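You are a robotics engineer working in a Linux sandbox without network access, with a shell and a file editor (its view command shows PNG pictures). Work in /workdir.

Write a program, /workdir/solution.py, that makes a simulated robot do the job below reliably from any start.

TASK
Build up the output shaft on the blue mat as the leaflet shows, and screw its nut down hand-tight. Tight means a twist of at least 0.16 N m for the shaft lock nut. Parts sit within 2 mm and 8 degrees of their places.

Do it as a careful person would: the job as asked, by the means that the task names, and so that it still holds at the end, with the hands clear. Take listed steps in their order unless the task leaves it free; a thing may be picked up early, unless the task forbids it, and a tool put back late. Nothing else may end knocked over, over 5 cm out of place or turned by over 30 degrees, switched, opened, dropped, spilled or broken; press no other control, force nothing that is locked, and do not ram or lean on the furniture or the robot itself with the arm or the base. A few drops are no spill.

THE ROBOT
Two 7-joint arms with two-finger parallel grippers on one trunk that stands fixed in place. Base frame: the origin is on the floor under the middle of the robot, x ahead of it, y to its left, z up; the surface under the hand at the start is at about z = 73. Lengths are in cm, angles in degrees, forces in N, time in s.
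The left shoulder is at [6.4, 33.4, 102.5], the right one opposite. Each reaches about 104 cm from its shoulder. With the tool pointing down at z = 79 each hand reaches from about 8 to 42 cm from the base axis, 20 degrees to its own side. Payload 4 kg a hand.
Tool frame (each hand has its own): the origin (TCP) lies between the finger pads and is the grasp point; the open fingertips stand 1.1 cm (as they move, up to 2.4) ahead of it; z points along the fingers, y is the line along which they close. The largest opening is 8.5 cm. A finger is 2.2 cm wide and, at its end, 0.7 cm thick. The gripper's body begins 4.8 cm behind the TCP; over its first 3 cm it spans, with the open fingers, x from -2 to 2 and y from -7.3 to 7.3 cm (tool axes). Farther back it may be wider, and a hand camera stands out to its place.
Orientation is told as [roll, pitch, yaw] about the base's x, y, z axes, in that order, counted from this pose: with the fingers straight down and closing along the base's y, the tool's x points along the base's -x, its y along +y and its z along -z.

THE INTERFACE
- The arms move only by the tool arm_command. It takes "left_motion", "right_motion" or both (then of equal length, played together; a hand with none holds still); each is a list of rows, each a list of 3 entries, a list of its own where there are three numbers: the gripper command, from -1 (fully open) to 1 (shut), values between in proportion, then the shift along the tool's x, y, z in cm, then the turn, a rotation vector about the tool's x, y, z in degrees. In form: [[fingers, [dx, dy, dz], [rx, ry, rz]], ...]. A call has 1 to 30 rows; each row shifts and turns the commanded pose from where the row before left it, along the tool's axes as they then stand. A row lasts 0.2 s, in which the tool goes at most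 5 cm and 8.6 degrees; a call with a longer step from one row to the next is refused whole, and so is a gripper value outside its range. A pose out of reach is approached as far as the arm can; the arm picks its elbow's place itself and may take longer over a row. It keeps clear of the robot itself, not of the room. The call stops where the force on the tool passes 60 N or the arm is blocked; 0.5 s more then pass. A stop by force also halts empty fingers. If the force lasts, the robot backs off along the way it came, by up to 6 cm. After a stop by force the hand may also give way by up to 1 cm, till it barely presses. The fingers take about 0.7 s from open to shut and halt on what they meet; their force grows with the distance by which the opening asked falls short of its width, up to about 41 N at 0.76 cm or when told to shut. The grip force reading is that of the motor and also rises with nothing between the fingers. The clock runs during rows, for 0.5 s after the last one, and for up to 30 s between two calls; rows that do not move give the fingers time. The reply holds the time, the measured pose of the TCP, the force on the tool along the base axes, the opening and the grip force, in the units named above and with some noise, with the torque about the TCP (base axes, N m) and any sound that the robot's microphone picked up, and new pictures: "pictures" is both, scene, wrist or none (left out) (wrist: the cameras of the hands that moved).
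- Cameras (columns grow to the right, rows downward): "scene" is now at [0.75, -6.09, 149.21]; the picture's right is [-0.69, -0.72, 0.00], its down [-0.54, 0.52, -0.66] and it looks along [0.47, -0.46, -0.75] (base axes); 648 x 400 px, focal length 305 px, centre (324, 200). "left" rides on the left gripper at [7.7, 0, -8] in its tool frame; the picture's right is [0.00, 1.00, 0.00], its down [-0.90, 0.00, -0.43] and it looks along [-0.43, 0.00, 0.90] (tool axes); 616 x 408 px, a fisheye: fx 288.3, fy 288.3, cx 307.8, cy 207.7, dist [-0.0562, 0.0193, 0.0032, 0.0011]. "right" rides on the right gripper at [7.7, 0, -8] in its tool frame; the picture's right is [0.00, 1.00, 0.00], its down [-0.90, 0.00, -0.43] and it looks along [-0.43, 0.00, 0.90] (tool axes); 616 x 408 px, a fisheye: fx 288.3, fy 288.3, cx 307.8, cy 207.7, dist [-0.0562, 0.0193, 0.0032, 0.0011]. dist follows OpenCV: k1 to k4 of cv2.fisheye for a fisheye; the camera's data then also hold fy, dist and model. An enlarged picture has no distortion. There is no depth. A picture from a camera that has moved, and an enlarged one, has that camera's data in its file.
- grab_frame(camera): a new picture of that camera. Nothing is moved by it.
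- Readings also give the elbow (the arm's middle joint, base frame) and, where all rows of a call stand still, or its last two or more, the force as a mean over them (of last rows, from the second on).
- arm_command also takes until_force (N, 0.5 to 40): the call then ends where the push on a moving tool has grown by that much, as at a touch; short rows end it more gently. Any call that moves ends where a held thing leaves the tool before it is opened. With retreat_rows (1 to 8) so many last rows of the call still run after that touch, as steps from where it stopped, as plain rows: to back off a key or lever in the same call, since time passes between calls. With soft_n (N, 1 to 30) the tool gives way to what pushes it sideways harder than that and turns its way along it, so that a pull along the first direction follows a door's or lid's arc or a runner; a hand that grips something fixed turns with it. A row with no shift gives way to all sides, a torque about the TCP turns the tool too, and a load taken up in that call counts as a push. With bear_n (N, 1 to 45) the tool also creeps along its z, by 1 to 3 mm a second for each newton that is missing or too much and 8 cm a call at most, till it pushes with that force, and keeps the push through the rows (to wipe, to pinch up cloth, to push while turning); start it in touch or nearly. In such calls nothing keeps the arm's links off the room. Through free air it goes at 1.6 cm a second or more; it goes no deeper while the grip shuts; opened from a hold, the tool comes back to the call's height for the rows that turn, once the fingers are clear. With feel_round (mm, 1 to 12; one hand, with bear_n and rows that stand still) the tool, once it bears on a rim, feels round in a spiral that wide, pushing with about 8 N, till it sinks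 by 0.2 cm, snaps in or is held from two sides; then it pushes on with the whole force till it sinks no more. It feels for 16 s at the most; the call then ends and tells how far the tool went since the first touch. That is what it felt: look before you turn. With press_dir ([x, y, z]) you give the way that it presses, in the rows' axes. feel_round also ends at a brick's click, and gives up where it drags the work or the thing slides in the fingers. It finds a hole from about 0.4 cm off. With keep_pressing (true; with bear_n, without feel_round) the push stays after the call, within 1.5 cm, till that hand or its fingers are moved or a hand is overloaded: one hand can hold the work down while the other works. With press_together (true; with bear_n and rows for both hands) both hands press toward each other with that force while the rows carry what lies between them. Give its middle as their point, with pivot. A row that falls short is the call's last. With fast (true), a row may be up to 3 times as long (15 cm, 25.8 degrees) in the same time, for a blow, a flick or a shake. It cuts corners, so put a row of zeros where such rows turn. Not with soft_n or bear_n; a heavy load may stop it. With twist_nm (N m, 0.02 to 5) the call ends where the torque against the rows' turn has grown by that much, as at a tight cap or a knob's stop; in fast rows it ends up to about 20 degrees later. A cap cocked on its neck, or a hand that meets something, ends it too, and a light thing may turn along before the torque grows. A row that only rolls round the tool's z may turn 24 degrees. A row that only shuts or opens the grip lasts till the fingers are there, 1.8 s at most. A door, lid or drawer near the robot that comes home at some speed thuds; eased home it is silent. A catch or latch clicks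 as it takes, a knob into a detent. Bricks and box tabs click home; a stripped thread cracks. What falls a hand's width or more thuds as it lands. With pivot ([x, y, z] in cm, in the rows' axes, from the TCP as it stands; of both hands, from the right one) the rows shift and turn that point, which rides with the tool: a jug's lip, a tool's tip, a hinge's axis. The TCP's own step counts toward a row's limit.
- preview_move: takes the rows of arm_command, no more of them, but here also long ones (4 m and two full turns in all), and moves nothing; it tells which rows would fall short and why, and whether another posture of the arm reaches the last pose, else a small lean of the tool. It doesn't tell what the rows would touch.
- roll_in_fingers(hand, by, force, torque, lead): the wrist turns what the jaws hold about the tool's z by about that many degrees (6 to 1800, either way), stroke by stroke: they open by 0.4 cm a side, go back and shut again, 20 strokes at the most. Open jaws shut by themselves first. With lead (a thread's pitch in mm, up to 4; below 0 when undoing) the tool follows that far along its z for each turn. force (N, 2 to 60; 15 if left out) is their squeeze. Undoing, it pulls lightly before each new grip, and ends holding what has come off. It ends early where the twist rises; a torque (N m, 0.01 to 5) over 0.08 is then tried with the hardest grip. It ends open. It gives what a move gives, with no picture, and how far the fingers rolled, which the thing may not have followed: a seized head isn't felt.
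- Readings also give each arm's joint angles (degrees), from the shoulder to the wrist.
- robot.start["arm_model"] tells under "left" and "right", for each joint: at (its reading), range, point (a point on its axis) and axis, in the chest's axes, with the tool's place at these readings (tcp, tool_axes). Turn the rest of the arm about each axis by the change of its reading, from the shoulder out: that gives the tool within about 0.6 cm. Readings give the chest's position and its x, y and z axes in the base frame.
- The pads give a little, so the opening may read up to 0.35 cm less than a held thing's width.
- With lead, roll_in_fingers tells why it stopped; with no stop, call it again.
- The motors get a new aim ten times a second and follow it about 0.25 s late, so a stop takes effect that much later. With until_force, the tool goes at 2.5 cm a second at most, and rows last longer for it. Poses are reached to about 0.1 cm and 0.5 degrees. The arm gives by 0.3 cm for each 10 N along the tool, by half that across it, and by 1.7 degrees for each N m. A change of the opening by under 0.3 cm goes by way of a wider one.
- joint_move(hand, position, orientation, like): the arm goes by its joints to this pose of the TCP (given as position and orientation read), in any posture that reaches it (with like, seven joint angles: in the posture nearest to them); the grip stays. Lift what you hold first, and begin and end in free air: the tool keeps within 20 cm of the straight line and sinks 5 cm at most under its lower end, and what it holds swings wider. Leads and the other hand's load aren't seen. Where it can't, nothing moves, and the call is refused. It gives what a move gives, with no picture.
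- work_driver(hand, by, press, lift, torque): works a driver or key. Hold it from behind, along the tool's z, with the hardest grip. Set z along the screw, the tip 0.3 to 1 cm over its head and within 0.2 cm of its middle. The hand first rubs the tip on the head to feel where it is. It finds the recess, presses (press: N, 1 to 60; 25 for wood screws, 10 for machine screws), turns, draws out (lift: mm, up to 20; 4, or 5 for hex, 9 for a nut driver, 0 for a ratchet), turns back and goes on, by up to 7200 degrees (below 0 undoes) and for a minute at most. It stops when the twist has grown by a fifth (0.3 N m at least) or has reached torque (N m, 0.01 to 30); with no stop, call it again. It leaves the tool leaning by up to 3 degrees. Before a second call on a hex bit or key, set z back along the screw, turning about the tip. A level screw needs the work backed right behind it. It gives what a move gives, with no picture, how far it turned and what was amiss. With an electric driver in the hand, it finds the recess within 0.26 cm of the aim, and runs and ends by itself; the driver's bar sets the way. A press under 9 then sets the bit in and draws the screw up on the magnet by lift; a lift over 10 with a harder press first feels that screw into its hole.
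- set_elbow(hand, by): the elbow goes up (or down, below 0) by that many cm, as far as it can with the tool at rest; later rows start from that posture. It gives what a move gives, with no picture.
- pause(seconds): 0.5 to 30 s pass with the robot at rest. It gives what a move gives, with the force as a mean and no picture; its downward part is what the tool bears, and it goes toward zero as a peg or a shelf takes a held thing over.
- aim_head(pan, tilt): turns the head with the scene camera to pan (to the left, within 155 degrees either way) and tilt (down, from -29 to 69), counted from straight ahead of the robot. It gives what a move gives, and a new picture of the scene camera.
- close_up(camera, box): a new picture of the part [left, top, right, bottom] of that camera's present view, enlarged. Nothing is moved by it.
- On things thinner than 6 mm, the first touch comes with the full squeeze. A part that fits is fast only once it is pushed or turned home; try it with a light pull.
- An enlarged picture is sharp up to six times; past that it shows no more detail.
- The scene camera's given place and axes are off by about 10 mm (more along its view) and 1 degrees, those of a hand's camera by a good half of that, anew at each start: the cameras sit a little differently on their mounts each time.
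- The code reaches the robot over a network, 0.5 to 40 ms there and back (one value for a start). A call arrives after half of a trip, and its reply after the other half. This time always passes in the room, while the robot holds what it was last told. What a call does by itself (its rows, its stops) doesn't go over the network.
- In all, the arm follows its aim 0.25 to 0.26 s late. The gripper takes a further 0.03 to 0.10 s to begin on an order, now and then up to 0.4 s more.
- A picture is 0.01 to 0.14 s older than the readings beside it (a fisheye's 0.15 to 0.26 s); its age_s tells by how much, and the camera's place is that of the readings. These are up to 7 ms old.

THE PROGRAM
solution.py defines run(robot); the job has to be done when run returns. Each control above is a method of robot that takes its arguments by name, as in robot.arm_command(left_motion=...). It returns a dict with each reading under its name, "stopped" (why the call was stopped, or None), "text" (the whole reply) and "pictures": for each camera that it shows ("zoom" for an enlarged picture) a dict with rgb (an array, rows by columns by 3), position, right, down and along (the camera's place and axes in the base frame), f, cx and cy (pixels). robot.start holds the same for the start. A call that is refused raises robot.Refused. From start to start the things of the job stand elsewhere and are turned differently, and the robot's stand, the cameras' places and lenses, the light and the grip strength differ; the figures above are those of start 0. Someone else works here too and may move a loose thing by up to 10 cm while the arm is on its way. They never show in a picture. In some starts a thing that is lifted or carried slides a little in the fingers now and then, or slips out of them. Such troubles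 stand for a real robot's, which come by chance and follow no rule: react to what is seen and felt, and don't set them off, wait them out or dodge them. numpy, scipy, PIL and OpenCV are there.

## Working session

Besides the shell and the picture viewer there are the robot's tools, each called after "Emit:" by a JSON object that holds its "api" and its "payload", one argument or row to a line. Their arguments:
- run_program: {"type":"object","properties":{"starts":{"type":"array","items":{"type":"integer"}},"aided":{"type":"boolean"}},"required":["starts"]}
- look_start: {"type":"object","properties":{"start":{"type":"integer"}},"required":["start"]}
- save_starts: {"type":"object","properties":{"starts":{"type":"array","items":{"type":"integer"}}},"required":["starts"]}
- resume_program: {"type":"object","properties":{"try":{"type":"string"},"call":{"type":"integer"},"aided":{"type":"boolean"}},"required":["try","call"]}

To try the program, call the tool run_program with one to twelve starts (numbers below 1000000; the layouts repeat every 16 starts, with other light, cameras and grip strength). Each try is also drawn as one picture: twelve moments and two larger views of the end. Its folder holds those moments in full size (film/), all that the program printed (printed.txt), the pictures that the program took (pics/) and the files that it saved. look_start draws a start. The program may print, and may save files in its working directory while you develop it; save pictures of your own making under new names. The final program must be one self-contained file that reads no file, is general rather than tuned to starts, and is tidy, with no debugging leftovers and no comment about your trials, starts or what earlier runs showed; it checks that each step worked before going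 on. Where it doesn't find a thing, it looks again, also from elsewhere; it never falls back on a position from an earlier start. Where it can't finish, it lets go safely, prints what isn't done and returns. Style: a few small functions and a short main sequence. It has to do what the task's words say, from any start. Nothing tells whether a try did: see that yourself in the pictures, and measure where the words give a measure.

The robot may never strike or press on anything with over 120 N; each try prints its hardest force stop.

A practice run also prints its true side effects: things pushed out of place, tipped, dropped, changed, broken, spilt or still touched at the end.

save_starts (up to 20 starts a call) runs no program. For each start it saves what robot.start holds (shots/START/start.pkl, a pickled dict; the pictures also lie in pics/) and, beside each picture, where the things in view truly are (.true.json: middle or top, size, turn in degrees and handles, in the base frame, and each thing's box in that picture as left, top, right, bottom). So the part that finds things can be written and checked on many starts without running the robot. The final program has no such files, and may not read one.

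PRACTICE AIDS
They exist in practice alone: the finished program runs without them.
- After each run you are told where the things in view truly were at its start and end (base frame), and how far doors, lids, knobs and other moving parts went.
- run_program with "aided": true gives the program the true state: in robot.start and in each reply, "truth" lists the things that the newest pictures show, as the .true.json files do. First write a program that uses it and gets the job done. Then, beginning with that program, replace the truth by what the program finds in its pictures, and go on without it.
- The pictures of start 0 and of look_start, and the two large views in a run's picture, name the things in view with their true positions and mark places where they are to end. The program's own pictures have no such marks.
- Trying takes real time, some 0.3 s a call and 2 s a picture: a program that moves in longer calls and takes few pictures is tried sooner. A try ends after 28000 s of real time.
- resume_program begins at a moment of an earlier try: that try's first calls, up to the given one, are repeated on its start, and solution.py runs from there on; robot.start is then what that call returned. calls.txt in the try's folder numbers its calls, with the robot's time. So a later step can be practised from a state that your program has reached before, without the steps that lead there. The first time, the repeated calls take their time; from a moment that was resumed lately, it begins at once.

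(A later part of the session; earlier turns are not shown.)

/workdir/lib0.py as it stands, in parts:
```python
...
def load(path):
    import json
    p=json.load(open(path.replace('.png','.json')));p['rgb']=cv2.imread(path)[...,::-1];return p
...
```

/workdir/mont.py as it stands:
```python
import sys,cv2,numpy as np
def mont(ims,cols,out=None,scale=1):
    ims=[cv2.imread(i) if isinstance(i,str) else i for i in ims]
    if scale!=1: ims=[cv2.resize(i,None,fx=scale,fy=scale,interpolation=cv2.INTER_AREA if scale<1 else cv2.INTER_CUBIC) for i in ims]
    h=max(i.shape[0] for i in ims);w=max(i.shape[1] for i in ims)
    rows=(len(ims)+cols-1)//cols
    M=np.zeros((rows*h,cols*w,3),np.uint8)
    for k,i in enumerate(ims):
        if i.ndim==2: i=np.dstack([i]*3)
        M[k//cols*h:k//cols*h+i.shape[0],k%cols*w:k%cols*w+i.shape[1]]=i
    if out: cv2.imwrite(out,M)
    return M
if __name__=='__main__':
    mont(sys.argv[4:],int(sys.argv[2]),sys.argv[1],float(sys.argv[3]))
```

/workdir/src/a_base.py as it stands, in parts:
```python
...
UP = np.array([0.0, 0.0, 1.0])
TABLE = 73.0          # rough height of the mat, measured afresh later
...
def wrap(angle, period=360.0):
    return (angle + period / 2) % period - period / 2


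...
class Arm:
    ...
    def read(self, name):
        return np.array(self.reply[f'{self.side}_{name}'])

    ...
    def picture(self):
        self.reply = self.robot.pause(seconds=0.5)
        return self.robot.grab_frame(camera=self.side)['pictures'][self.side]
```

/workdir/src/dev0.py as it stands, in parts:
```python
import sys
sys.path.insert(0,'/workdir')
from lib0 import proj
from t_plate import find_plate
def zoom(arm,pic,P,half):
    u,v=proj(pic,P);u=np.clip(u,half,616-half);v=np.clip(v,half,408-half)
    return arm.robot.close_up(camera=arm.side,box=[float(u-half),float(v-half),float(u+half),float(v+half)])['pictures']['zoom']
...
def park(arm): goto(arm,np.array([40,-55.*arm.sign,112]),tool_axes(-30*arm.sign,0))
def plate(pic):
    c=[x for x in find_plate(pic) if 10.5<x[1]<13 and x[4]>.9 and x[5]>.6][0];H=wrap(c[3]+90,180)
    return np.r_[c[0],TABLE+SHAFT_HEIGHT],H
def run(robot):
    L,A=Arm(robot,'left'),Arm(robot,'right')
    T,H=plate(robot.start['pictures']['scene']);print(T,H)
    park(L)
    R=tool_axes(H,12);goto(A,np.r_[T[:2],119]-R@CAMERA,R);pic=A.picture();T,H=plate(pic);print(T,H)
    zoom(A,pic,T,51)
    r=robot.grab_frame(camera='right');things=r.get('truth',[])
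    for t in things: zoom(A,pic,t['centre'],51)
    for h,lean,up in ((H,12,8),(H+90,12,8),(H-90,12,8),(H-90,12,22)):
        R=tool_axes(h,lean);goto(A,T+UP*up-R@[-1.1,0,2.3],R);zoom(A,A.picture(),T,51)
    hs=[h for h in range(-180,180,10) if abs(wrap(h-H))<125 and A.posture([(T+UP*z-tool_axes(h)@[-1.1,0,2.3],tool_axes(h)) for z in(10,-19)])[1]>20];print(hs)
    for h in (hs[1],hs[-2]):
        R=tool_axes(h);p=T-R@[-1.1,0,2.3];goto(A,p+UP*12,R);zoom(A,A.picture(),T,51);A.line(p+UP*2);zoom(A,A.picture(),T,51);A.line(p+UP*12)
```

Emit:
{"api": "run_program", "payload": {
  "starts": [1,4,12,14],
  "aided": true
}}

```text
start 1: the program crashed; ended at 19 s after 4 calls; force stops 0; side effects: none; picture: runs/018_start1/film.png
truly, at the start (base frame, cm): shaft bearing cone middle [64.2, 19.7, 73.8], turned -168.0 degrees; bronze thrust ring middle [70.9, -37.1, 73.4], turned -80.0 degrees; needle cage middle [57.7, 29.6, 74.1], turned 69.0 degrees; red-marked gear middle [56.9, 1.1, 74.1], turned 163.0 degrees; brass synchro ring middle [61.0, -25.9, 73.4], turned 12.0 degrees; dark synchro hub middle [56.4, 17.9, 73.8], turned -160.0 degrees; grooved shift sleeve middle [68.3, -14.3, 73.8], turned 164.0 degrees; needle cage middle [74.5, -24.7, 74.1], turned -87.0 degrees; brass synchro ring middle [76.0, 27.8, 73.4], turned -106.0 degrees; blue-marked gear middle [57.8, -8.3, 74.1], turned 30.0 degrees; wide black distance ring middle [75.2, 14.5, 73.4], turned 98.0 degrees; green-marked gear middle [68.4, -22.7, 73.7], turned -3.0 degrees; bright distance collar middle [77.3, -34.1, 73.5], turned -157.0 degrees; yellow-marked gear middle [64.7, 12.0, 73.7], turned 9.0 degrees; white-marked gear middle [66.4, 29.4, 73.7], turned 88.0 degrees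; shaft bearing cone middle [76.6, -14.0, 73.8], turned 136.0 degrees
truly, at the end (base frame, cm): shaft bearing cone middle [64.2, 19.7, 73.8], turned -168.0 degrees; bronze thrust ring middle [70.9, -37.1, 73.4], turned -80.0 degrees; needle cage middle [57.7, 29.6, 74.1], turned 69.0 degrees; red-marked gear middle [56.9, 1.1, 74.1], turned 163.0 degrees; brass synchro ring middle [61.0, -25.9, 73.4], turned 12.0 degrees; dark synchro hub middle [56.4, 17.9, 73.8], turned -160.0 degrees; grooved shift sleeve middle [68.3, -14.3, 73.8], turned 164.0 degrees; needle cage middle [74.5, -24.7, 74.1], turned -87.0 degrees; brass synchro ring middle [76.0, 27.8, 73.4], turned -106.0 degrees; blue-marked gear middle [57.8, -8.3, 74.1], turned 30.0 degrees; wide black distance ring middle [75.2, 14.5, 73.4], turned 98.0 degrees; green-marked gear middle [68.4, -22.7, 73.7], turned -3.0 degrees; bright distance collar middle [77.3, -34.1, 73.5], turned -157.0 degrees; yellow-marked gear middle [64.7, 12.0, 73.7], turned 9.0 degrees; white-marked gear middle [66.4, 29.4, 73.7], turned 88.0 degrees; shaft bearing cone middle [76.6, -14.0, 73.8], turned 136.0 degrees
[70.6  -0.6  95.75] 0.0
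t 8.0 want [-33.  12.   0.  79.  -0.  89.   3.] got [-31.  12.   2.  79.  -1.  89.   4.]
t 17.6 want [ 32.  49.  -0.  24.   6.  97. -30.] got [ 32.  49.   0.  23.   6.  98. -30.]
Traceback (most recent call last):
  File "solution.py", line 162, in run
    R=tool_axes(H,12);goto(A,np.r_[T[:2],119]-R@CAMERA,R);pic=A.picture();T,H=plate(pic);print(T,H)
                                                                              ~~~~~^^^^^
  File "solution.py", line 156, in plate
    c=[x for x in find_plate(pic) if 10.5<x[1]<13 and x[4]>.9 and x[5]>.6][0];H=wrap(c[3]+90,180)
      ~~~~~~~~~~~~~~~~~~~~~~~~~~~~~~~~~~~~~~~~~~~~~~~~~~~~~~~~~~~~~~~~~~~~^^^
IndexError: list index out of range

start 4: the program crashed; ended at 16 s after 4 calls; force stops 0; side effects: none; picture: runs/018_start4/film.png
truly, at the start (base frame, cm): shaft bearing cone middle [61.8, -33.9, 73.8], turned -165.0 degrees; bronze thrust ring middle [26.8, -70.6, 73.4], turned -136.0 degrees; needle cage middle [59.2, -24.2, 74.1], turned 38.0 degrees; red-marked gear middle [54.4, -40.5, 74.1], turned 140.0 degrees; brass synchro ring middle [25.7, -57.9, 73.4], turned 8.0 degrees; dark synchro hub middle [53.1, -28.2, 73.8], turned 148.0 degrees; grooved shift sleeve middle [38.2, -57.6, 73.8], turned 115.0 degrees; needle cage middle [36.5, -73.4, 74.1], turned -153.0 degrees; brass synchro ring middle [78.2, -42.7, 73.4], turned -177.0 degrees; blue-marked gear middle [32.3, -48.8, 74.1], turned 16.0 degrees; wide black distance ring middle [70.5, -38.8, 73.4], turned 56.0 degrees; green-marked gear middle [31.9, -64.4, 73.7], turned -29.0 degrees; bright distance collar middle [40.5, -85.2, 73.5], turned 137.0 degrees; yellow-marked gear middle [47.1, -33.4, 73.7], turned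 -38.0 degrees; white-marked gear middle [67.2, -26.1, 73.7], turned 20.0 degrees; shaft bearing cone middle [44.5, -63.8, 73.8], turned 97.0 degrees
truly, at the end (base frame, cm): shaft bearing cone middle [61.8, -33.9, 73.8], turned -165.0 degrees; bronze thrust ring middle [26.8, -70.6, 73.4], turned -136.0 degrees; needle cage middle [59.2, -24.2, 74.1], turned 38.0 degrees; red-marked gear middle [54.4, -40.5, 74.1], turned 140.0 degrees; brass synchro ring middle [25.7, -57.9, 73.4], turned 8.0 degrees; dark synchro hub middle [53.1, -28.2, 73.8], turned 148.0 degrees; grooved shift sleeve middle [38.2, -57.6, 73.8], turned 115.0 degrees; needle cage middle [36.5, -73.4, 74.1], turned -153.0 degrees; brass synchro ring middle [78.2, -42.7, 73.4], turned -177.0 degrees; blue-marked gear middle [32.3, -48.8, 74.1], turned 16.0 degrees; wide black distance ring middle [70.5, -38.8, 73.4], turned 56.0 degrees; green-marked gear middle [31.9, -64.4, 73.7], turned -29.0 degrees; bright distance collar middle [40.5, -85.2, 73.5], turned 137.0 degrees; yellow-marked gear middle [47.1, -33.4, 73.7], turned -38.0 degrees; white-marked gear middle [67.2, -26.1, 73.7], turned 20.0 degrees; shaft bearing cone middle [44.5, -63.8, 73.8], turned 97.0 degrees
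[ 48.8  -50.2   95.75] -45.0
t 7.5 want [-33.  12.   0.  79.  -0.  89.   3.] got [-31.  12.   2.  79.  -1.  89.   4.]
t 14.8 want [-14.   6.   0.  93.   6.  72. -32.] got [-15.   6.  -0.  92.   6.  72. -32.]
Traceback (most recent call last):
  File "solution.py", line 162, in run
    R=tool_axes(H,12);goto(A,np.r_[T[:2],119]-R@CAMERA,R);pic=A.picture();T,H=plate(pic);print(T,H)
                                                                              ~~~~~^^^^^
  File "solution.py", line 156, in plate
    c=[x for x in find_plate(pic) if 10.5<x[1]<13 and x[4]>.9 and x[5]>.6][0];H=wrap(c[3]+90,180)
      ~~~~~~~~~~~~~~~~~~~~~~~~~~~~~~~~~~~~~~~~~~~~~~~~~~~~~~~~~~~~~~~~~~~~^^^
IndexError: list index out of range

start 12: the program crashed; ended at 16 s after 4 calls; force stops 0; side effects: none; picture: runs/018_start12/film.png
truly, at the start (base frame, cm): shaft bearing cone middle [63.7, -35.9, 73.8], turned -179.0 degrees; bronze thrust ring middle [23.4, -75.3, 73.4], turned -158.0 degrees; needle cage middle [62.6, -19.5, 74.1], turned 36.0 degrees; red-marked gear middle [54.2, -40.5, 74.1], turned 150.0 degrees; brass synchro ring middle [22.2, -57.7, 73.4], turned -23.0 degrees; dark synchro hub middle [56.8, -26.8, 73.8], turned -161.0 degrees; grooved shift sleeve middle [36.3, -60.7, 73.8], turned 125.0 degrees; needle cage middle [44.4, -67.5, 74.1], turned -167.0 degrees; brass synchro ring middle [80.0, -41.6, 73.4], turned -155.0 degrees; blue-marked gear middle [32.3, -50.3, 74.1], turned -15.0 degrees; wide black distance ring middle [71.9, -46.7, 73.4], turned 53.0 degrees; green-marked gear middle [29.3, -65.2, 73.7], turned -29.0 degrees; bright distance collar middle [37.8, -73.1, 73.5], turned 164.0 degrees; yellow-marked gear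 middle [47.5, -30.5, 73.7], turned -38.0 degrees; white-marked gear middle [65.9, -25.2, 73.7], turned 38.0 degrees; shaft bearing cone middle [50.0, -61.4, 73.8], turned 78.0 degrees
truly, at the end (base frame, cm): shaft bearing cone middle [63.7, -35.9, 73.8], turned -179.0 degrees; bronze thrust ring middle [23.4, -75.3, 73.4], turned -158.0 degrees; needle cage middle [62.6, -19.5, 74.1], turned 36.0 degrees; red-marked gear middle [54.2, -40.5, 74.1], turned 150.0 degrees; brass synchro ring middle [22.2, -57.7, 73.4], turned -23.0 degrees; dark synchro hub middle [56.8, -26.8, 73.8], turned -161.0 degrees; grooved shift sleeve middle [36.3, -60.7, 73.8], turned 125.0 degrees; needle cage middle [44.4, -67.5, 74.1], turned -167.0 degrees; brass synchro ring middle [80.0, -41.6, 73.4], turned -155.0 degrees; blue-marked gear middle [32.3, -50.3, 74.1], turned -15.0 degrees; wide black distance ring middle [71.9, -46.7, 73.4], turned 53.0 degrees; green-marked gear middle [29.3, -65.2, 73.7], turned -29.0 degrees; bright distance collar middle [37.8, -73.1, 73.5], turned 164.0 degrees; yellow-marked gear middle [47.5, -30.5, 73.7], turned -38.0 degrees; white-marked gear middle [65.9, -25.2, 73.7], turned 38.0 degrees; shaft bearing cone middle [50.0, -61.4, 73.8], turned 78.0 degrees
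[ 47.7  -48.2   95.75] -45.0
t 7.9 want [-33.  12.  -0.  79.   0.  89.   3.] got [-30.  12.   4.  79.  -1.  89.   4.]
t 15.2 want [-11.   3.  -0.  95.   7.  72. -35.] got [-11.   3.   0.  95.   7.  71. -35.]
Traceback (most recent call last):
  File "solution.py", line 162, in run
    R=tool_axes(H,12);goto(A,np.r_[T[:2],119]-R@CAMERA,R);pic=A.picture();T,H=plate(pic);print(T,H)
                                                                              ~~~~~^^^^^
  File "solution.py", line 156, in plate
    c=[x for x in find_plate(pic) if 10.5<x[1]<13 and x[4]>.9 and x[5]>.6][0];H=wrap(c[3]+90,180)
      ~~~~~~~~~~~~~~~~~~~~~~~~~~~~~~~~~~~~~~~~~~~~~~~~~~~~~~~~~~~~~~~~~~~~^^^
IndexError: list index out of range

start 14: the program crashed; ended at 15 s after 4 calls; force stops 0; side effects: none; picture: runs/018_start14/film.png
truly, at the start (base frame, cm): shaft bearing cone middle [62.7, -34.4, 73.8], turned 164.0 degrees; bronze thrust ring middle [26.2, -72.2, 73.4], turned -144.0 degrees; needle cage middle [55.9, -19.4, 74.1], turned 13.0 degrees; red-marked gear middle [43.1, -39.2, 74.1], turned 143.0 degrees; brass synchro ring middle [26.1, -52.6, 73.4], turned 2.0 degrees; dark synchro hub middle [55.9, -40.2, 73.8], turned 148.0 degrees; grooved shift sleeve middle [38.0, -58.1, 73.8], turned 108.0 degrees; needle cage middle [33.1, -70.7, 74.1], turned -118.0 degrees; brass synchro ring middle [74.7, -34.9, 73.4], turned -147.0 degrees; blue-marked gear middle [34.3, -47.5, 74.1], turned -21.0 degrees; wide black distance ring middle [68.9, -37.9, 73.4], turned 45.0 degrees; green-marked gear middle [29.8, -63.8, 73.7], turned -41.0 degrees; bright distance collar middle [42.0, -81.1, 73.5], turned 118.0 degrees; yellow-marked gear middle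 [48.5, -29.1, 73.7], turned -63.0 degrees; white-marked gear middle [66.3, -27.8, 73.7], turned 26.0 degrees; shaft bearing cone middle [44.2, -64.1, 73.8], turned 94.0 degrees
truly, at the end (base frame, cm): shaft bearing cone middle [62.7, -34.4, 73.8], turned 164.0 degrees; bronze thrust ring middle [26.2, -72.2, 73.4], turned -144.0 degrees; needle cage middle [55.9, -19.4, 74.1], turned 13.0 degrees; red-marked gear middle [43.1, -39.2, 74.1], turned 143.0 degrees; brass synchro ring middle [26.1, -52.6, 73.4], turned 2.0 degrees; dark synchro hub middle [55.9, -40.2, 73.8], turned 148.0 degrees; grooved shift sleeve middle [38.0, -58.1, 73.8], turned 108.0 degrees; needle cage middle [33.1, -70.7, 74.1], turned -118.0 degrees; brass synchro ring middle [74.7, -34.9, 73.4], turned -147.0 degrees; blue-marked gear middle [34.3, -47.5, 74.1], turned -21.0 degrees; wide black distance ring middle [68.9, -37.9, 73.4], turned 45.0 degrees; green-marked gear middle [29.8, -63.8, 73.7], turned -41.0 degrees; bright distance collar middle [42.0, -81.1, 73.5], turned 118.0 degrees; yellow-marked gear middle [48.5, -29.1, 73.7], turned -63.0 degrees; white-marked gear middle [66.3, -27.8, 73.7], turned 26.0 degrees; shaft bearing cone middle [44.2, -64.1, 73.8], turned 94.0 degrees
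[ 49.2  -51.2   95.75] -45.0
t 7.5 want [-33.  12.   0.  79.  -0.  89.   3.] got [-31.  12.   3.  79.  -1.  89.   4.]
t 13.6 want [-15.   6.  -0.  92.   6.  72. -31.] got [-14.   6.   2.  92.   6.  71. -31.]
Traceback (most recent call last):
  File "solution.py", line 162, in run
    R=tool_axes(H,12);goto(A,np.r_[T[:2],119]-R@CAMERA,R);pic=A.picture();T,H=plate(pic);print(T,H)
                                                                              ~~~~~^^^^^
  File "solution.py", line 156, in plate
    c=[x for x in find_plate(pic) if 10.5<x[1]<13 and x[4]>.9 and x[5]>.6][0];H=wrap(c[3]+90,180)
      ~~~~~~~~~~~~~~~~~~~~~~~~~~~~~~~~~~~~~~~~~~~~~~~~~~~~~~~~~~~~~~~~~~~~^^^
IndexError: list index out of range
```

```bash
cd /workdir; ls runs/018_start1/pics; python3 mont.py v/a.png 2 1 $(for s in 1 4 12 14; do ls runs/018_start$s/pics/*right.png | tail -1; done)
```

```text
000_left.json
000_left.png
000_right.json
000_right.png
000_scene.json
000_scene.png
006_right.json
006_right.png
```

View /workdir/v/a.png

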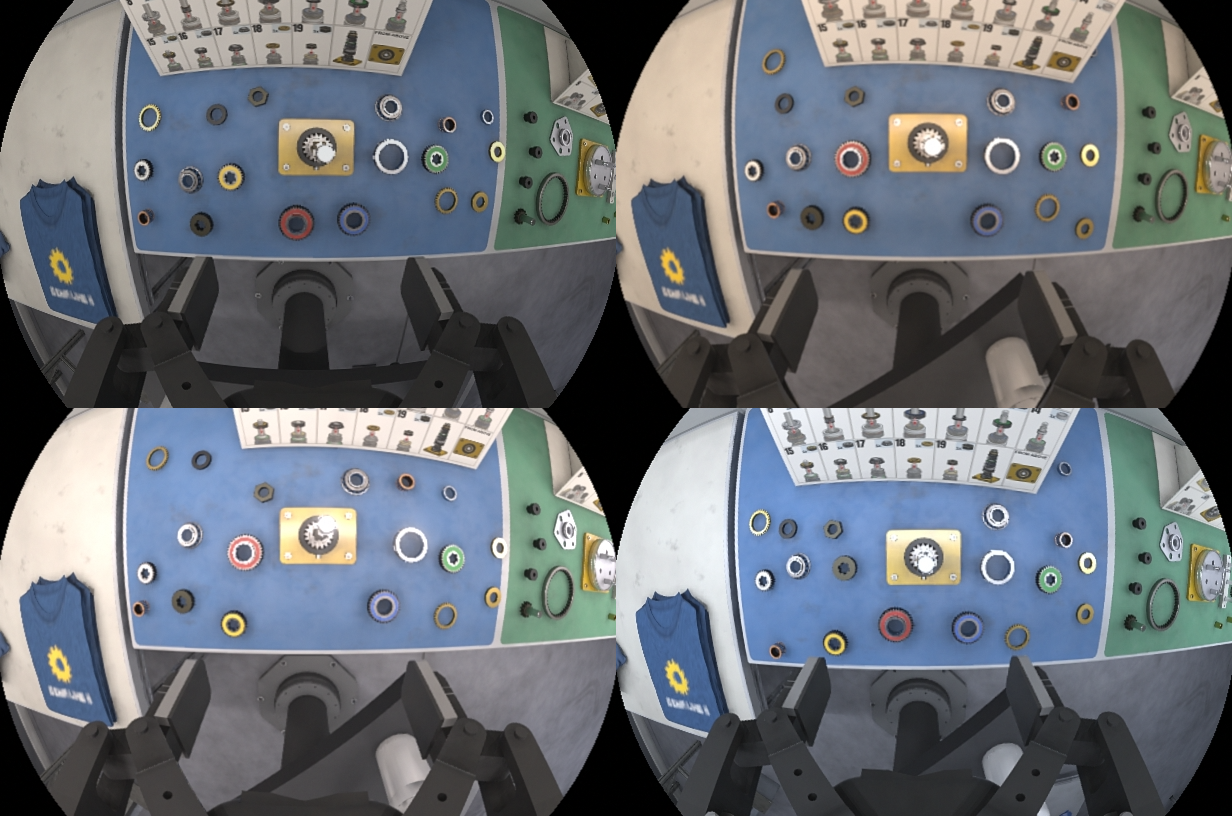

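```bash
cd /workdir; cat > src/b_vis.py <<'E'


# ---------------------------------------------------------------- pictures

class View:
    """A picture with its camera, corrected by how that camera sits on its mount."""

    def __init__(self, picture, mount=np.zeros(6)):
        self.data, self.rgb = picture, picture['rgb']
        axes = np.array([picture['right'], picture['down'], picture['along']]).T
        self.eye = picture['position'] + axes @ mount[:3]
        self.axes = axes @ Rotation.from_rotvec(mount[3:], degrees=True).as_matrix()

    def pixels(self, points):
        x, y, z = np.moveaxis((points - self.eye) @ self.axes, -1, 0)
        if self.data.get('model') == 'fisheye':
            r = np.hypot(x, y) + 1e-9
            angle = np.arctan2(r, z)
            scale = angle * np.polyval([*self.data['dist'][::-1], 1], angle ** 2) / r
        else:
            scale = 1 / np.maximum(z, 1e-3)
        f = self.data['f']
        return np.stack([self.data['cx'] + f * x * scale, self.data['cy'] + self.data.get('fy', f) * y * scale], -1)

    def colours(self, points):
        uv = (self.pixels(points) - 0.5).astype(np.float32)
        return cv2.remap(self.rgb, uv[..., 0], uv[..., 1], cv2.INTER_LINEAR).astype(np.float32)

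    def plan(self, centre, half, cell):
        """The level plane through the centre as seen from above, and the place of each of its cells."""
        steps = np.arange(-round(half / cell), round(half / cell) + 1) * cell
        points = centre + np.dstack([*np.meshgrid(steps, steps), np.zeros((len(steps),) * 2)])
        return self.colours(points), points


def disc(diameter):
    return cv2.getStructuringElement(cv2.MORPH_ELLIPSE, (int(diameter) | 1,) * 2)


def outlines(mask):
    return cv2.findContours(mask.astype(np.uint8), cv2.RETR_EXTERNAL, cv2.CHAIN_APPROX_NONE)[0]


def filled(outline, shape):
    return cv2.drawContours(np.zeros(shape[:2], np.uint8), [outline], 0, 1, -1)


def box_round(outline, points):
    """Middle, length, width and the heading of the short sides of the smallest box round an outline."""
    (x, y), (length, width), angle = cv2.minAreaRect(points[outline[:, 0, 1], outline[:, 0, 0], :2].astype(np.float32))
    if length > width:
        angle += 90
    away = np.degrees(np.arctan2(y, x))
    return np.array([x, y, points[0, 0, 2]]), max(length, width), min(length, width), away + wrap(angle - away, 180)


def find_plate(view):
    """The shaft's yellow base plate with blue all round it: its middle and the heading away from the robot."""
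    image, points = view.plan(np.array([40.0, 0.0, TABLE + 1]), 100, 0.25)
    red, green, blue = np.moveaxis(image + 8, 2, 0)
    yellow = (blue < 0.7 * green) & (green < 1.05 * red) & (green > 0.6 * red)
    mat = (blue > 1.25 * red) & (blue > 1.05 * green)
    for outline in outlines(cv2.morphologyEx(yellow.astype(np.uint8), cv2.MORPH_CLOSE, disc(9))):
        middle, length, width, heading = box_round(outline, points)
        if 10.3 < length < 13.3 and 7.8 < width < 10.3:
            inside = filled(cv2.convexHull(outline), image.shape)
            around = cv2.dilate(inside, disc(21)) > cv2.dilate(inside, disc(5))
            if inside.sum() * 0.25 ** 2 > 0.88 * length * width and mat[around].mean() > 0.6:
                return middle, heading
    return None


def things_on_mat(view, centre):
    """Outlines of all that lies on the blue mat, with the places of the plan's cells."""
    cell = 0.15
    image, points = view.plan(centre, 60, cell)
    red, green, blue = np.moveaxis(np.log(cv2.GaussianBlur(image, (0, 0), 1) + 5), 2, 0)
    near = (np.linalg.norm(points - centre, axis=2) < 25) & (blue - red > 0.2)
    mat = ((blue - red > 0.5 * np.median((blue - red)[near])) & (blue - green > 0.4 * np.median((blue - green)[near]))
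           & (blue > np.median(blue[near]) - 0.55)).astype(np.uint8)
    mat = cv2.morphologyEx(mat, cv2.MORPH_OPEN, disc(0.7 / cell))
    pieces = [o for o in outlines(mat) if cv2.contourArea(o) * cell ** 2 > 30 and (filled(o, mat.shape) & near).any()]
    area = cv2.erode(filled(cv2.convexHull(np.vstack(pieces)), mat.shape), disc(0.6 / cell))
    solid = np.zeros_like(mat)
    cv2.drawContours(solid, outlines(area > mat), -1, 1, -1)
    return outlines(cv2.morphologyEx(solid, cv2.MORPH_OPEN, disc(1.1 / cell))), points
E
cat > t_seg.py <<'E'
exec(open('src/a_base.py').read());exec(open('src/b_vis.py').read())
from lib0 import load
from mont import mont
import glob,pickle
ims=[]
for s in(1,4,12,14):
    p=load(f'runs/018_start{s}/pics/006_right.png');v=View(p)
    c,H=find_plate(View(pickle.load(open(f'shots/{s}/start.pkl','rb'))['pictures']['scene']))
    c[2]=73.5;os_,pts=things_on_mat(v,c);im=np.ascontiguousarray(v.plan(c,60,.15)[0][...,::-1].astype(np.uint8));cv2.drawContours(im,os_,-1,(0,0,255),1);ims.append(im[100:700,100:700])
    print(s,c,H,len(os_),[np.round(np.hstack(box_round(o,pts)),1).tolist() for o in os_ if cv2.contourArea(o)>3000])
mont(ims,2,'v/a.png')
for s in range(16): print(find_plate(View(pickle.load(open(f'shots/{s}/start.pkl','rb'))['pictures']['scene'])))
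E
python3 t_seg.py
```

```text
1 [70.49999237 -0.87500095 73.5       ] 6.994405055138486e-15 20 [[69.4, -2.0, 73.5, 12.5, 9.6, -0.0], [88.9, 0.2, 73.5, 61.8, 17.8, 6.8]]
4 [ 48.50000763 -50.12500381  73.5       ] -45.000000000000036 19 [[48.0, -50.3, 73.5, 13.3, 10.1, -45.0], [61.2, -65.4, 73.5, 65.6, 16.6, -50.5]]
12 [ 47.4375     -48.18750381  73.5       ] -44.999999999999964 20 [[48.2, -51.0, 73.5, 12.6, 9.8, -45.0], [60.8, -66.1, 73.5, 64.3, 11.3, -51.0]]
14 [ 48.9375     -51.18750381  73.5       ] -44.99999999999999 22 [[48.3, -50.3, 73.5, 12.2, 9.2, -45.0], [64.4, -65.3, 73.5, 62.2, 20.8, -45.4]]
(array([ 48.58256912, -49.90022278,  74.        ]), np.float64(-46.735706329345675))
(array([70.49999237, -0.87500095, 74.        ]), np.float64(6.994405055138486e-15))
(array([ 45.37500381, -49.75000763,  74.        ]), np.float64(-45.0))
(array([ 47.68750381, -49.68750763,  74.        ]), np.float64(-44.99999999999999))
(array([ 48.50000763, -50.12500381,  74.        ]), np.float64(-45.000000000000036))
(array([ 46.4375    , -50.81250381,  74.        ]), np.float64(-45.0))
(array([68.625, -1.25 , 74.   ]), np.float64(3.3306690738754696e-15))
(array([66.25, -2.  , 74.  ]), np.float64(-1.1546319456101628e-14))
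(array([69.5, -1. , 74. ]), np.float64(-3.519406988061746e-14))
(array([71.5 , -1.75, 74.  ]), np.float64(2.375877272697835e-14))
(array([69.12499237, -1.62500095, 74.        ]), np.float64(4.440892098500626e-15))
(array([ 48.6875    , -51.18750381,  74.        ]), np.float64(-44.999999999999986))
(array([ 47.4375    , -48.18750381,  74.        ]), np.float64(-44.999999999999964))
(array([ 45.9375    , -49.93750381,  74.        ]), np.float64(-45.000000000000036))
(array([ 48.9375    , -51.18750381,  74.        ]), np.float64(-44.99999999999999))
(array([ 47.31250381, -49.43750763,  74.        ]), np.float64(-44.999999999999986))
```

View /workdir/v/a.png

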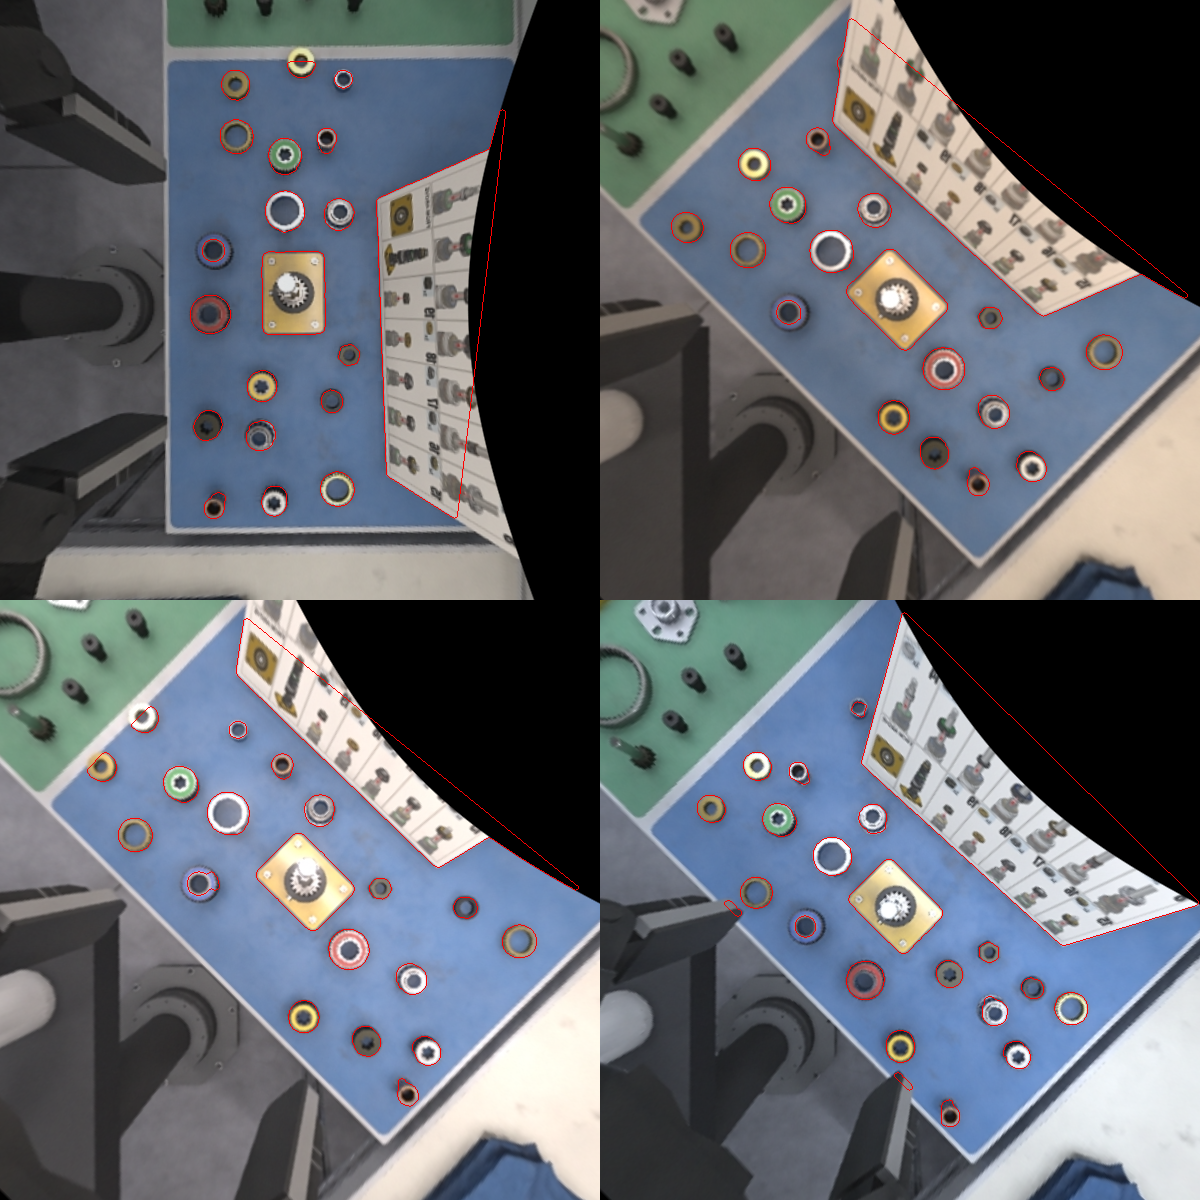

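```bash
cd /workdir; python3 - <<'E'
s=open('src/dev0.py').read()
s=s.replace("from t_plate import find_plate\n","")
s=s[:s.index("def plate(")]+s[s.index("def run("):]
s=s.replace("T,H=plate(robot.start['pictures']['scene']);print(T,H)","T,H=find_plate(View(robot.start['pictures']['scene']))")
s=s.replace("T,H=plate(pic);print(T,H)","os_,pts=things_on_mat(View(pic),T-UP*.5);bs=[box_round(o,pts) for o in os_];T,_,_,H=min(bs,key=lambda b:np.linalg.norm(b[0]-T));T[2]=95.75;print(T,H)")
s=s.replace("for t in things: zoom(A,pic,t['centre'],51)","pickle.dump(things,open('things.pkl','wb'))\n    for b in bs:\n        if b[1]<9: zoom(A,pic,b[0],51)").replace("import sys","import sys,pickle")
open('src/dev0.py','w').write(s)
E
cat src/a_base.py src/b_vis.py src/dev0.py > solution.py
```

```text
(no output)
```

Emit:
{"api": "run_program", "payload": {
  "starts": [1,4,12,14]
}}

```text
start 1: the program ran to its end; ended at 47 s after 54 calls; force stops 0; side effects: none; picture: runs/019_start1/film.png
truly, at the start (base frame, cm): shaft bearing cone middle [64.2, 19.7, 73.8], turned -168.0 degrees; bronze thrust ring middle [70.9, -37.1, 73.4], turned -80.0 degrees; needle cage middle [57.7, 29.6, 74.1], turned 69.0 degrees; red-marked gear middle [56.9, 1.1, 74.1], turned 163.0 degrees; brass synchro ring middle [61.0, -25.9, 73.4], turned 12.0 degrees; dark synchro hub middle [56.4, 17.9, 73.8], turned -160.0 degrees; grooved shift sleeve middle [68.3, -14.3, 73.8], turned 164.0 degrees; needle cage middle [74.5, -24.7, 74.1], turned -87.0 degrees; brass synchro ring middle [76.0, 27.8, 73.4], turned -106.0 degrees; blue-marked gear middle [57.8, -8.3, 74.1], turned 30.0 degrees; wide black distance ring middle [75.2, 14.5, 73.4], turned 98.0 degrees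; green-marked gear middle [68.4, -22.7, 73.7], turned -3.0 degrees; bright distance collar middle [77.3, -34.1, 73.5], turned -157.0 degrees; yellow-marked gear middle [64.7, 12.0, 73.7], turned 9.0 degrees; white-marked gear middle [66.4, 29.4, 73.7], turned 88.0 degrees; shaft bearing cone middle [76.6, -14.0, 73.8], turned 136.0 degrees
truly, at the end (base frame, cm): shaft bearing cone middle [64.2, 19.7, 73.8], turned -168.0 degrees; bronze thrust ring middle [70.9, -37.1, 73.4], turned -80.0 degrees; needle cage middle [57.7, 29.6, 74.1], turned 69.0 degrees; red-marked gear middle [56.9, 1.1, 74.1], turned 163.0 degrees; brass synchro ring middle [61.0, -25.9, 73.4], turned 12.0 degrees; dark synchro hub middle [56.4, 17.9, 73.8], turned -160.0 degrees; grooved shift sleeve middle [68.3, -14.3, 73.8], turned 164.0 degrees; needle cage middle [74.5, -24.7, 74.1], turned -87.0 degrees; brass synchro ring middle [76.0, 27.8, 73.4], turned -106.0 degrees; blue-marked gear middle [57.8, -8.3, 74.1], turned 30.0 degrees; wide black distance ring middle [75.2, 14.5, 73.4], turned 98.0 degrees; green-marked gear middle [68.4, -22.7, 73.7], turned -3.0 degrees; bright distance collar middle [77.3, -34.1, 73.5], turned -157.0 degrees; yellow-marked gear middle [64.7, 12.0, 73.7], turned 9.0 degrees; white-marked gear middle [66.4, 29.4, 73.7], turned 88.0 degrees; shaft bearing cone middle [76.6, -14.0, 73.8], turned 136.0 degrees
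t 7.8 want [-33.  12.   0.  79.  -0.  89.   3.] got [-32.  12.   2.  79.  -0.  89.   3.]
t 17.5 want [ 32.  48.  -0.  25.   6.  97. -30.] got [ 31.  48.  -2.  25.   8.  97. -30.]
[69.43388367 -2.0133934  95.75      ] -0.8680648803710747
unreachable [ 70.03158053  -2.02244956 106.22844234] -99
unreachable [ 69.44293982  -1.41569653 106.22844234] -99
unreachable [ 69.42482751  -2.61109027 106.22844234] -99
unreachable [ 69.42482751  -2.61109027 120.22844234] -99
[-30, -20, -10, 0, 10, 20, 30, 40, 50, 60, 70, 80]
t 27.7 want [ 46.  37.  -0.  69.  58.  62. -90.] got [ 47.  37.   1.  69.  57.  61. -89.]
t 42.5 want [  6.  36.   0.  71. -59.  59.  89.] got [  4.  36.  -3.  71. -57.  58.  89.]

start 4: the program ran to its end; ended at 62 s after 57 calls; force stops 0; side effects: none; picture: runs/019_start4/film.png
truly, at the start (base frame, cm): shaft bearing cone middle [61.8, -33.9, 73.8], turned -165.0 degrees; bronze thrust ring middle [26.8, -70.6, 73.4], turned -136.0 degrees; needle cage middle [59.2, -24.2, 74.1], turned 38.0 degrees; red-marked gear middle [54.4, -40.5, 74.1], turned 140.0 degrees; brass synchro ring middle [25.7, -57.9, 73.4], turned 8.0 degrees; dark synchro hub middle [53.1, -28.2, 73.8], turned 148.0 degrees; grooved shift sleeve middle [38.2, -57.6, 73.8], turned 115.0 degrees; needle cage middle [36.5, -73.4, 74.1], turned -153.0 degrees; brass synchro ring middle [78.2, -42.7, 73.4], turned -177.0 degrees; blue-marked gear middle [32.3, -48.8, 74.1], turned 16.0 degrees; wide black distance ring middle [70.5, -38.8, 73.4], turned 56.0 degrees; green-marked gear middle [31.9, -64.4, 73.7], turned -29.0 degrees; bright distance collar middle [40.5, -85.2, 73.5], turned 137.0 degrees; yellow-marked gear middle [47.1, -33.4, 73.7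], turned -38.0 degrees; white-marked gear middle [67.2, -26.1, 73.7], turned 20.0 degrees; shaft bearing cone middle [44.5, -63.8, 73.8], turned 97.0 degrees
truly, at the end (base frame, cm): shaft bearing cone middle [61.8, -33.9, 73.8], turned -165.0 degrees; bronze thrust ring middle [26.8, -70.6, 73.4], turned -136.0 degrees; needle cage middle [59.2, -24.2, 74.1], turned 38.0 degrees; red-marked gear middle [54.4, -40.5, 74.1], turned 140.0 degrees; brass synchro ring middle [25.7, -57.9, 73.4], turned 8.0 degrees; dark synchro hub middle [53.1, -28.2, 73.8], turned 148.0 degrees; grooved shift sleeve middle [38.2, -57.6, 73.8], turned 115.0 degrees; needle cage middle [36.5, -73.4, 74.1], turned -153.0 degrees; brass synchro ring middle [78.2, -42.7, 73.4], turned -177.0 degrees; blue-marked gear middle [32.3, -48.8, 74.1], turned 16.0 degrees; wide black distance ring middle [70.5, -38.8, 73.4], turned 56.0 degrees; green-marked gear middle [31.9, -64.4, 73.7], turned -29.0 degrees; bright distance collar middle [40.5, -85.2, 73.5], turned 137.0 degrees; yellow-marked gear middle [47.1, -33.4, 73.7], turned -38.0 degrees; white-marked gear middle [67.2, -26.1, 73.7], turned 20.0 degrees; shaft bearing cone middle [44.5, -63.8, 73.8], turned 97.0 degrees
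t 7.3 want [-33.  12.   0.  79.  -0.  89.   3.] got [-32.  13.   2.  78.  -0.  89.   4.]
t 14.7 want [-14.   5.  -0.  93.   6.  71. -32.] got [-14.   5.  -0.  93.   6.  71. -32.]
[ 48.01251221 -50.31250763  95.75      ] -45.000000000000014
t 17.4 want [-19.  13.  -0.  90.   6.  66. -28.] got [-18.  13.   2.  90.   5.  66. -27.]
t 24.3 want [-30.  18.   0.  84. -12.  76.  77.] got [-30.  18.  -1.  84. -12.  76.  77.]
t 35.6 want [  -4.   25.   20.   75.    3.   87. -113.] got [  -3.   24.   21.   75.    3.   87. -113.]
t 38.7 want [  -8.   26.   16.   46.    4.  114. -110.] got [  -7.   26.   18.   46.    4.  113. -109.]
[-120, -110, -100, -90, 40, 50, 60, 70]
t 42.3 want [  34.   38.   47.   78.   27.   87. -106.] got [  35.   37.   47.   79.   27.   88. -105.]
t 58.1 want [-76.  32. -35.  83. -35.  86. 111.] got [-75.  33. -34.  82. -35.  86. 111.]

start 12: the program ran to its end; ended at 63 s after 58 calls; force stops 0; side effects: none; picture: runs/019_start12/film.png
truly, at the start (base frame, cm): shaft bearing cone middle [63.7, -35.9, 73.8], turned -179.0 degrees; bronze thrust ring middle [23.4, -75.3, 73.4], turned -158.0 degrees; needle cage middle [62.6, -19.5, 74.1], turned 36.0 degrees; red-marked gear middle [54.2, -40.5, 74.1], turned 150.0 degrees; brass synchro ring middle [22.2, -57.7, 73.4], turned -23.0 degrees; dark synchro hub middle [56.8, -26.8, 73.8], turned -161.0 degrees; grooved shift sleeve middle [36.3, -60.7, 73.8], turned 125.0 degrees; needle cage middle [44.4, -67.5, 74.1], turned -167.0 degrees; brass synchro ring middle [80.0, -41.6, 73.4], turned -155.0 degrees; blue-marked gear middle [32.3, -50.3, 74.1], turned -15.0 degrees; wide black distance ring middle [71.9, -46.7, 73.4], turned 53.0 degrees; green-marked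 gear middle [29.3, -65.2, 73.7], turned -29.0 degrees; bright distance collar middle [37.8, -73.1, 73.5], turned 164.0 degrees; yellow-marked gear middle [47.5, -30.5, 73.7], turned -38.0 degrees; white-marked gear middle [65.9, -25.2, 73.7], turned 38.0 degrees; shaft bearing cone middle [50.0, -61.4, 73.8], turned 78.0 degrees
truly, at the end (base frame, cm): shaft bearing cone middle [63.7, -35.9, 73.8], turned -179.0 degrees; bronze thrust ring middle [23.4, -75.3, 73.4], turned -158.0 degrees; needle cage middle [62.6, -19.5, 74.1], turned 36.0 degrees; red-marked gear middle [54.2, -40.5, 74.1], turned 150.0 degrees; brass synchro ring middle [22.2, -57.7, 73.4], turned -23.0 degrees; dark synchro hub middle [56.8, -26.8, 73.8], turned -161.0 degrees; grooved shift sleeve middle [36.3, -60.7, 73.8], turned 125.0 degrees; needle cage middle [44.4, -67.5, 74.1], turned -167.0 degrees; brass synchro ring middle [80.0, -41.6, 73.4], turned -155.0 degrees; blue-marked gear middle [32.3, -50.3, 74.1], turned -15.0 degrees; wide black distance ring middle [71.9, -46.7, 73.4], turned 53.0 degrees; green-marked gear middle [29.3, -65.2, 73.7], turned -29.0 degrees; bright distance collar middle [37.8, -73.1, 73.5], turned 164.0 degrees; yellow-marked gear middle [47.5, -30.5, 73.7], turned -38.0 degrees; white-marked gear middle [65.9, -25.2, 73.7], turned 38.0 degrees; shaft bearing cone middle [50.0, -61.4, 73.8], turned 78.0 degrees
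t 7.7 want [-33.  12.  -0.  79.   0.  89.   3.] got [-31.  12.   3.  79.  -1.  89.   4.]
t 15.0 want [-11.   3.   0.  95.   7.  72. -35.] got [-11.   3.   0.  95.   7.  72. -35.]
[ 48.18749619 -51.0375061   95.75      ] -44.99999999999999
t 17.9 want [-20.  14.   0.  89.   5.  67. -27.] got [-19.  14.   1.  89.   5.  67. -26.]
t 24.8 want [-30.  18.  -0.  83. -12.  76.  78.] got [-32.  18.  -2.  83. -12.  76.  78.]
t 36.1 want [  -5.   25.   20.   74.    3.   87. -112.] got [  -5.   24.   19.   74.    3.   87. -112.]
t 39.2 want [ -10.   27.   16.   44.    5.  114. -109.] got [ -10.   26.   16.   45.    5.  114. -109.]
[-120, -110, -100, -90, 40, 50, 60, 70]
t 42.9 want [  33.   38.   47.   78.   27.   87. -105.] got [  34.   37.   47.   79.   28.   86. -105.]
t 59.0 want [-75.  33. -34.  81. -35.  87. 111.] got [-75.  34. -34.  80. -35.  87. 110.]

start 14: the program ran to its end; ended at 62 s after 59 calls; force stops 0; side effects: none; picture: runs/019_start14/film.png
truly, at the start (base frame, cm): shaft bearing cone middle [62.7, -34.4, 73.8], turned 164.0 degrees; bronze thrust ring middle [26.2, -72.2, 73.4], turned -144.0 degrees; needle cage middle [55.9, -19.4, 74.1], turned 13.0 degrees; red-marked gear middle [43.1, -39.2, 74.1], turned 143.0 degrees; brass synchro ring middle [26.1, -52.6, 73.4], turned 2.0 degrees; dark synchro hub middle [55.9, -40.2, 73.8], turned 148.0 degrees; grooved shift sleeve middle [38.0, -58.1, 73.8], turned 108.0 degrees; needle cage middle [33.1, -70.7, 74.1], turned -118.0 degrees; brass synchro ring middle [74.7, -34.9, 73.4], turned -147.0 degrees; blue-marked gear middle [34.3, -47.5, 74.1], turned -21.0 degrees; wide black distance ring middle [68.9, -37.9, 73.4], turned 45.0 degrees; green-marked gear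 middle [29.8, -63.8, 73.7], turned -41.0 degrees; bright distance collar middle [42.0, -81.1, 73.5], turned 118.0 degrees; yellow-marked gear middle [48.5, -29.1, 73.7], turned -63.0 degrees; white-marked gear middle [66.3, -27.8, 73.7], turned 26.0 degrees; shaft bearing cone middle [44.2, -64.1, 73.8], turned 94.0 degrees
truly, at the end (base frame, cm): shaft bearing cone middle [62.7, -34.4, 73.8], turned 164.0 degrees; bronze thrust ring middle [26.2, -72.2, 73.4], turned -144.0 degrees; needle cage middle [55.9, -19.4, 74.1], turned 13.0 degrees; red-marked gear middle [43.1, -39.2, 74.1], turned 143.0 degrees; brass synchro ring middle [26.1, -52.6, 73.4], turned 2.0 degrees; dark synchro hub middle [55.9, -40.2, 73.8], turned 148.0 degrees; grooved shift sleeve middle [38.0, -58.1, 73.8], turned 108.0 degrees; needle cage middle [33.1, -70.7, 74.1], turned -118.0 degrees; brass synchro ring middle [74.7, -34.9, 73.4], turned -147.0 degrees; blue-marked gear middle [34.3, -47.5, 74.1], turned -21.0 degrees; wide black distance ring middle [68.9, -37.9, 73.4], turned 45.0 degrees; green-marked gear middle [29.8, -63.8, 73.7], turned -41.0 degrees; bright distance collar middle [42.0, -81.1, 73.5], turned 118.0 degrees; yellow-marked gear middle [48.5, -29.1, 73.7], turned -63.0 degrees; white-marked gear middle [66.3, -27.8, 73.7], turned 26.0 degrees; shaft bearing cone middle [44.2, -64.1, 73.8], turned 94.0 degrees
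t 7.4 want [-33.  12.   0.  79.  -0.  89.   3.] got [-32.  12.   1.  79.  -0.  89.   4.]
t 13.5 want [-15.   6.   0.  92.   6.  71. -31.] got [-14.   6.   2.  92.   6.  71. -30.]
[ 48.26250076 -50.28751373  95.75      ] -45.000000000000036
t 16.3 want [-19.  13.  -0.  89.   6.  67. -28.] got [-19.  13.   1.  89.   5.  67. -27.]
t 23.4 want [-29.  18.   0.  83. -12.  76.  77.] got [-31.  18.  -2.  83. -11.  76.  76.]
t 34.6 want [  -4.   25.   20.   74.    3.   87. -113.] got [  -2.   24.   22.   75.    2.   87. -112.]
t 37.8 want [  -9.   27.   16.   45.    4.  114. -110.] got [  -8.   26.   18.   46.    4.  114. -110.]
[-120, -110, -100, -90, 40, 50, 60, 70]
t 41.5 want [  34.   38.   46.   77.   27.   87. -106.] got [  35.   37.   47.   79.   27.   87. -105.]
t 57.4 want [-75.  32. -35.  83. -35.  86. 110.] got [-75.  33. -34.  82. -36.  86. 111.]
```

```bash
cd /workdir; for s in 1 12; do python3 mont.py v/s$s.png 7 .36 $(ls runs/019_start$s/pics/*zoom.png); done
```

```text
(no output)
```

View /workdir/v/s12.png

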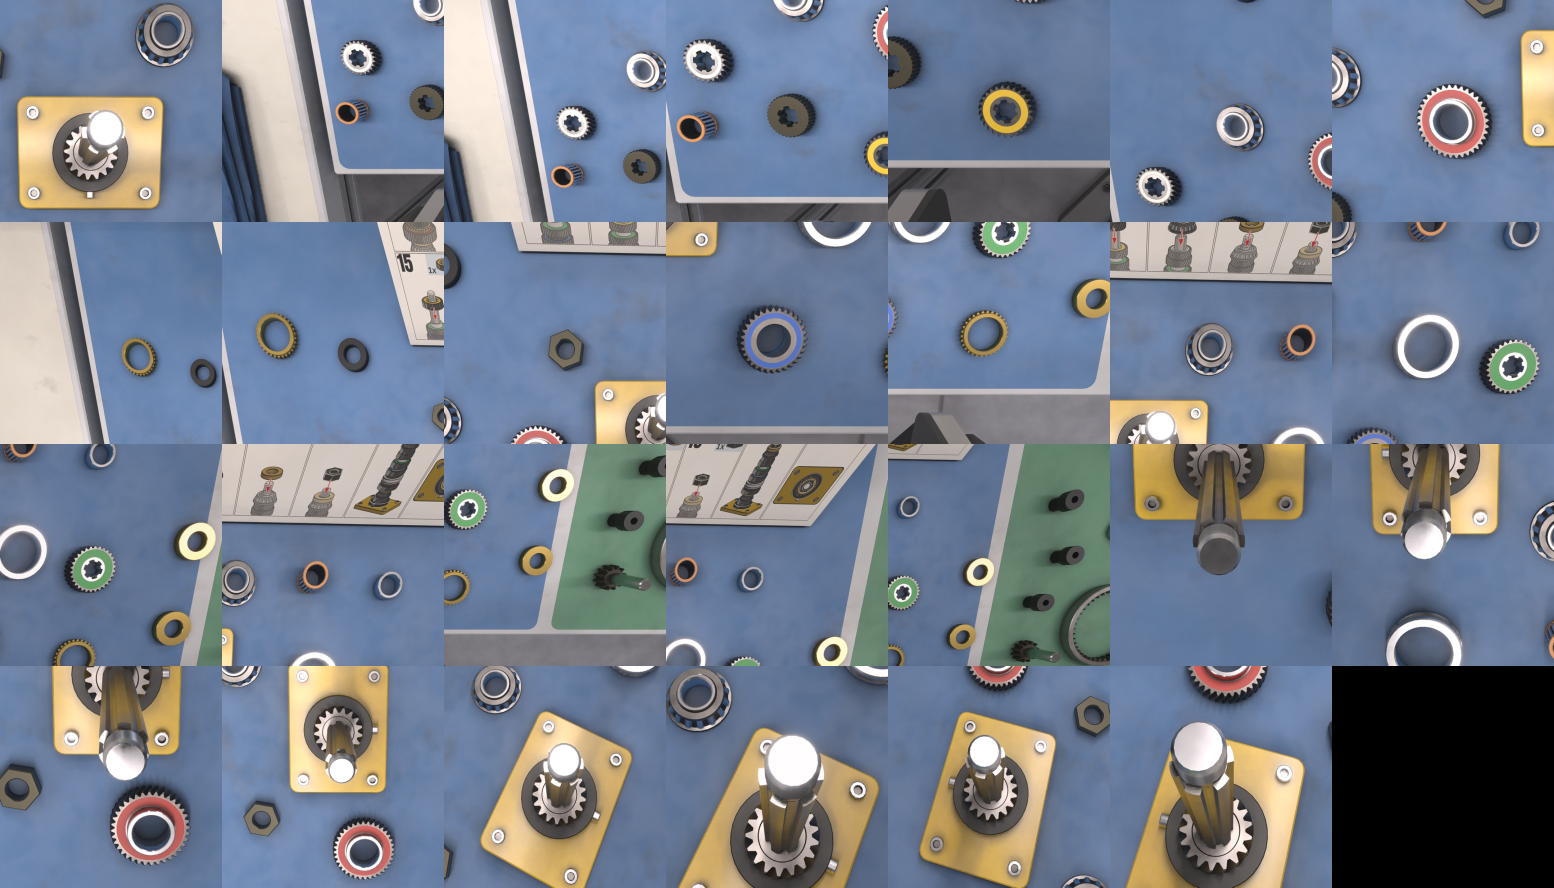

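```bash
cd /workdir; cat > t_tip.py <<'E'
exec(open('src/a_base.py').read());exec(open('src/b_vis.py').read())
from lib0 import load
from mont import mont
import glob,pickle
ims=[]
for s in(1,4,12,14):
    T=np.array([69.4,-2,95.75] if s==1 else [47.8,-50.5,95.75])
    fs=sorted(glob.glob(f'runs/019_start{s}/pics/*zoom.png'))
    for f in [fs[0]]+fs[-8:][1:]:
        ims.append(np.ascontiguousarray(View(load(f)).plan(T,2,.02)[0][...,::-1].astype(np.uint8)))
mont(ims,8,'v/a.png')
E
python3 t_tip.py
```

```text
(no output)
```

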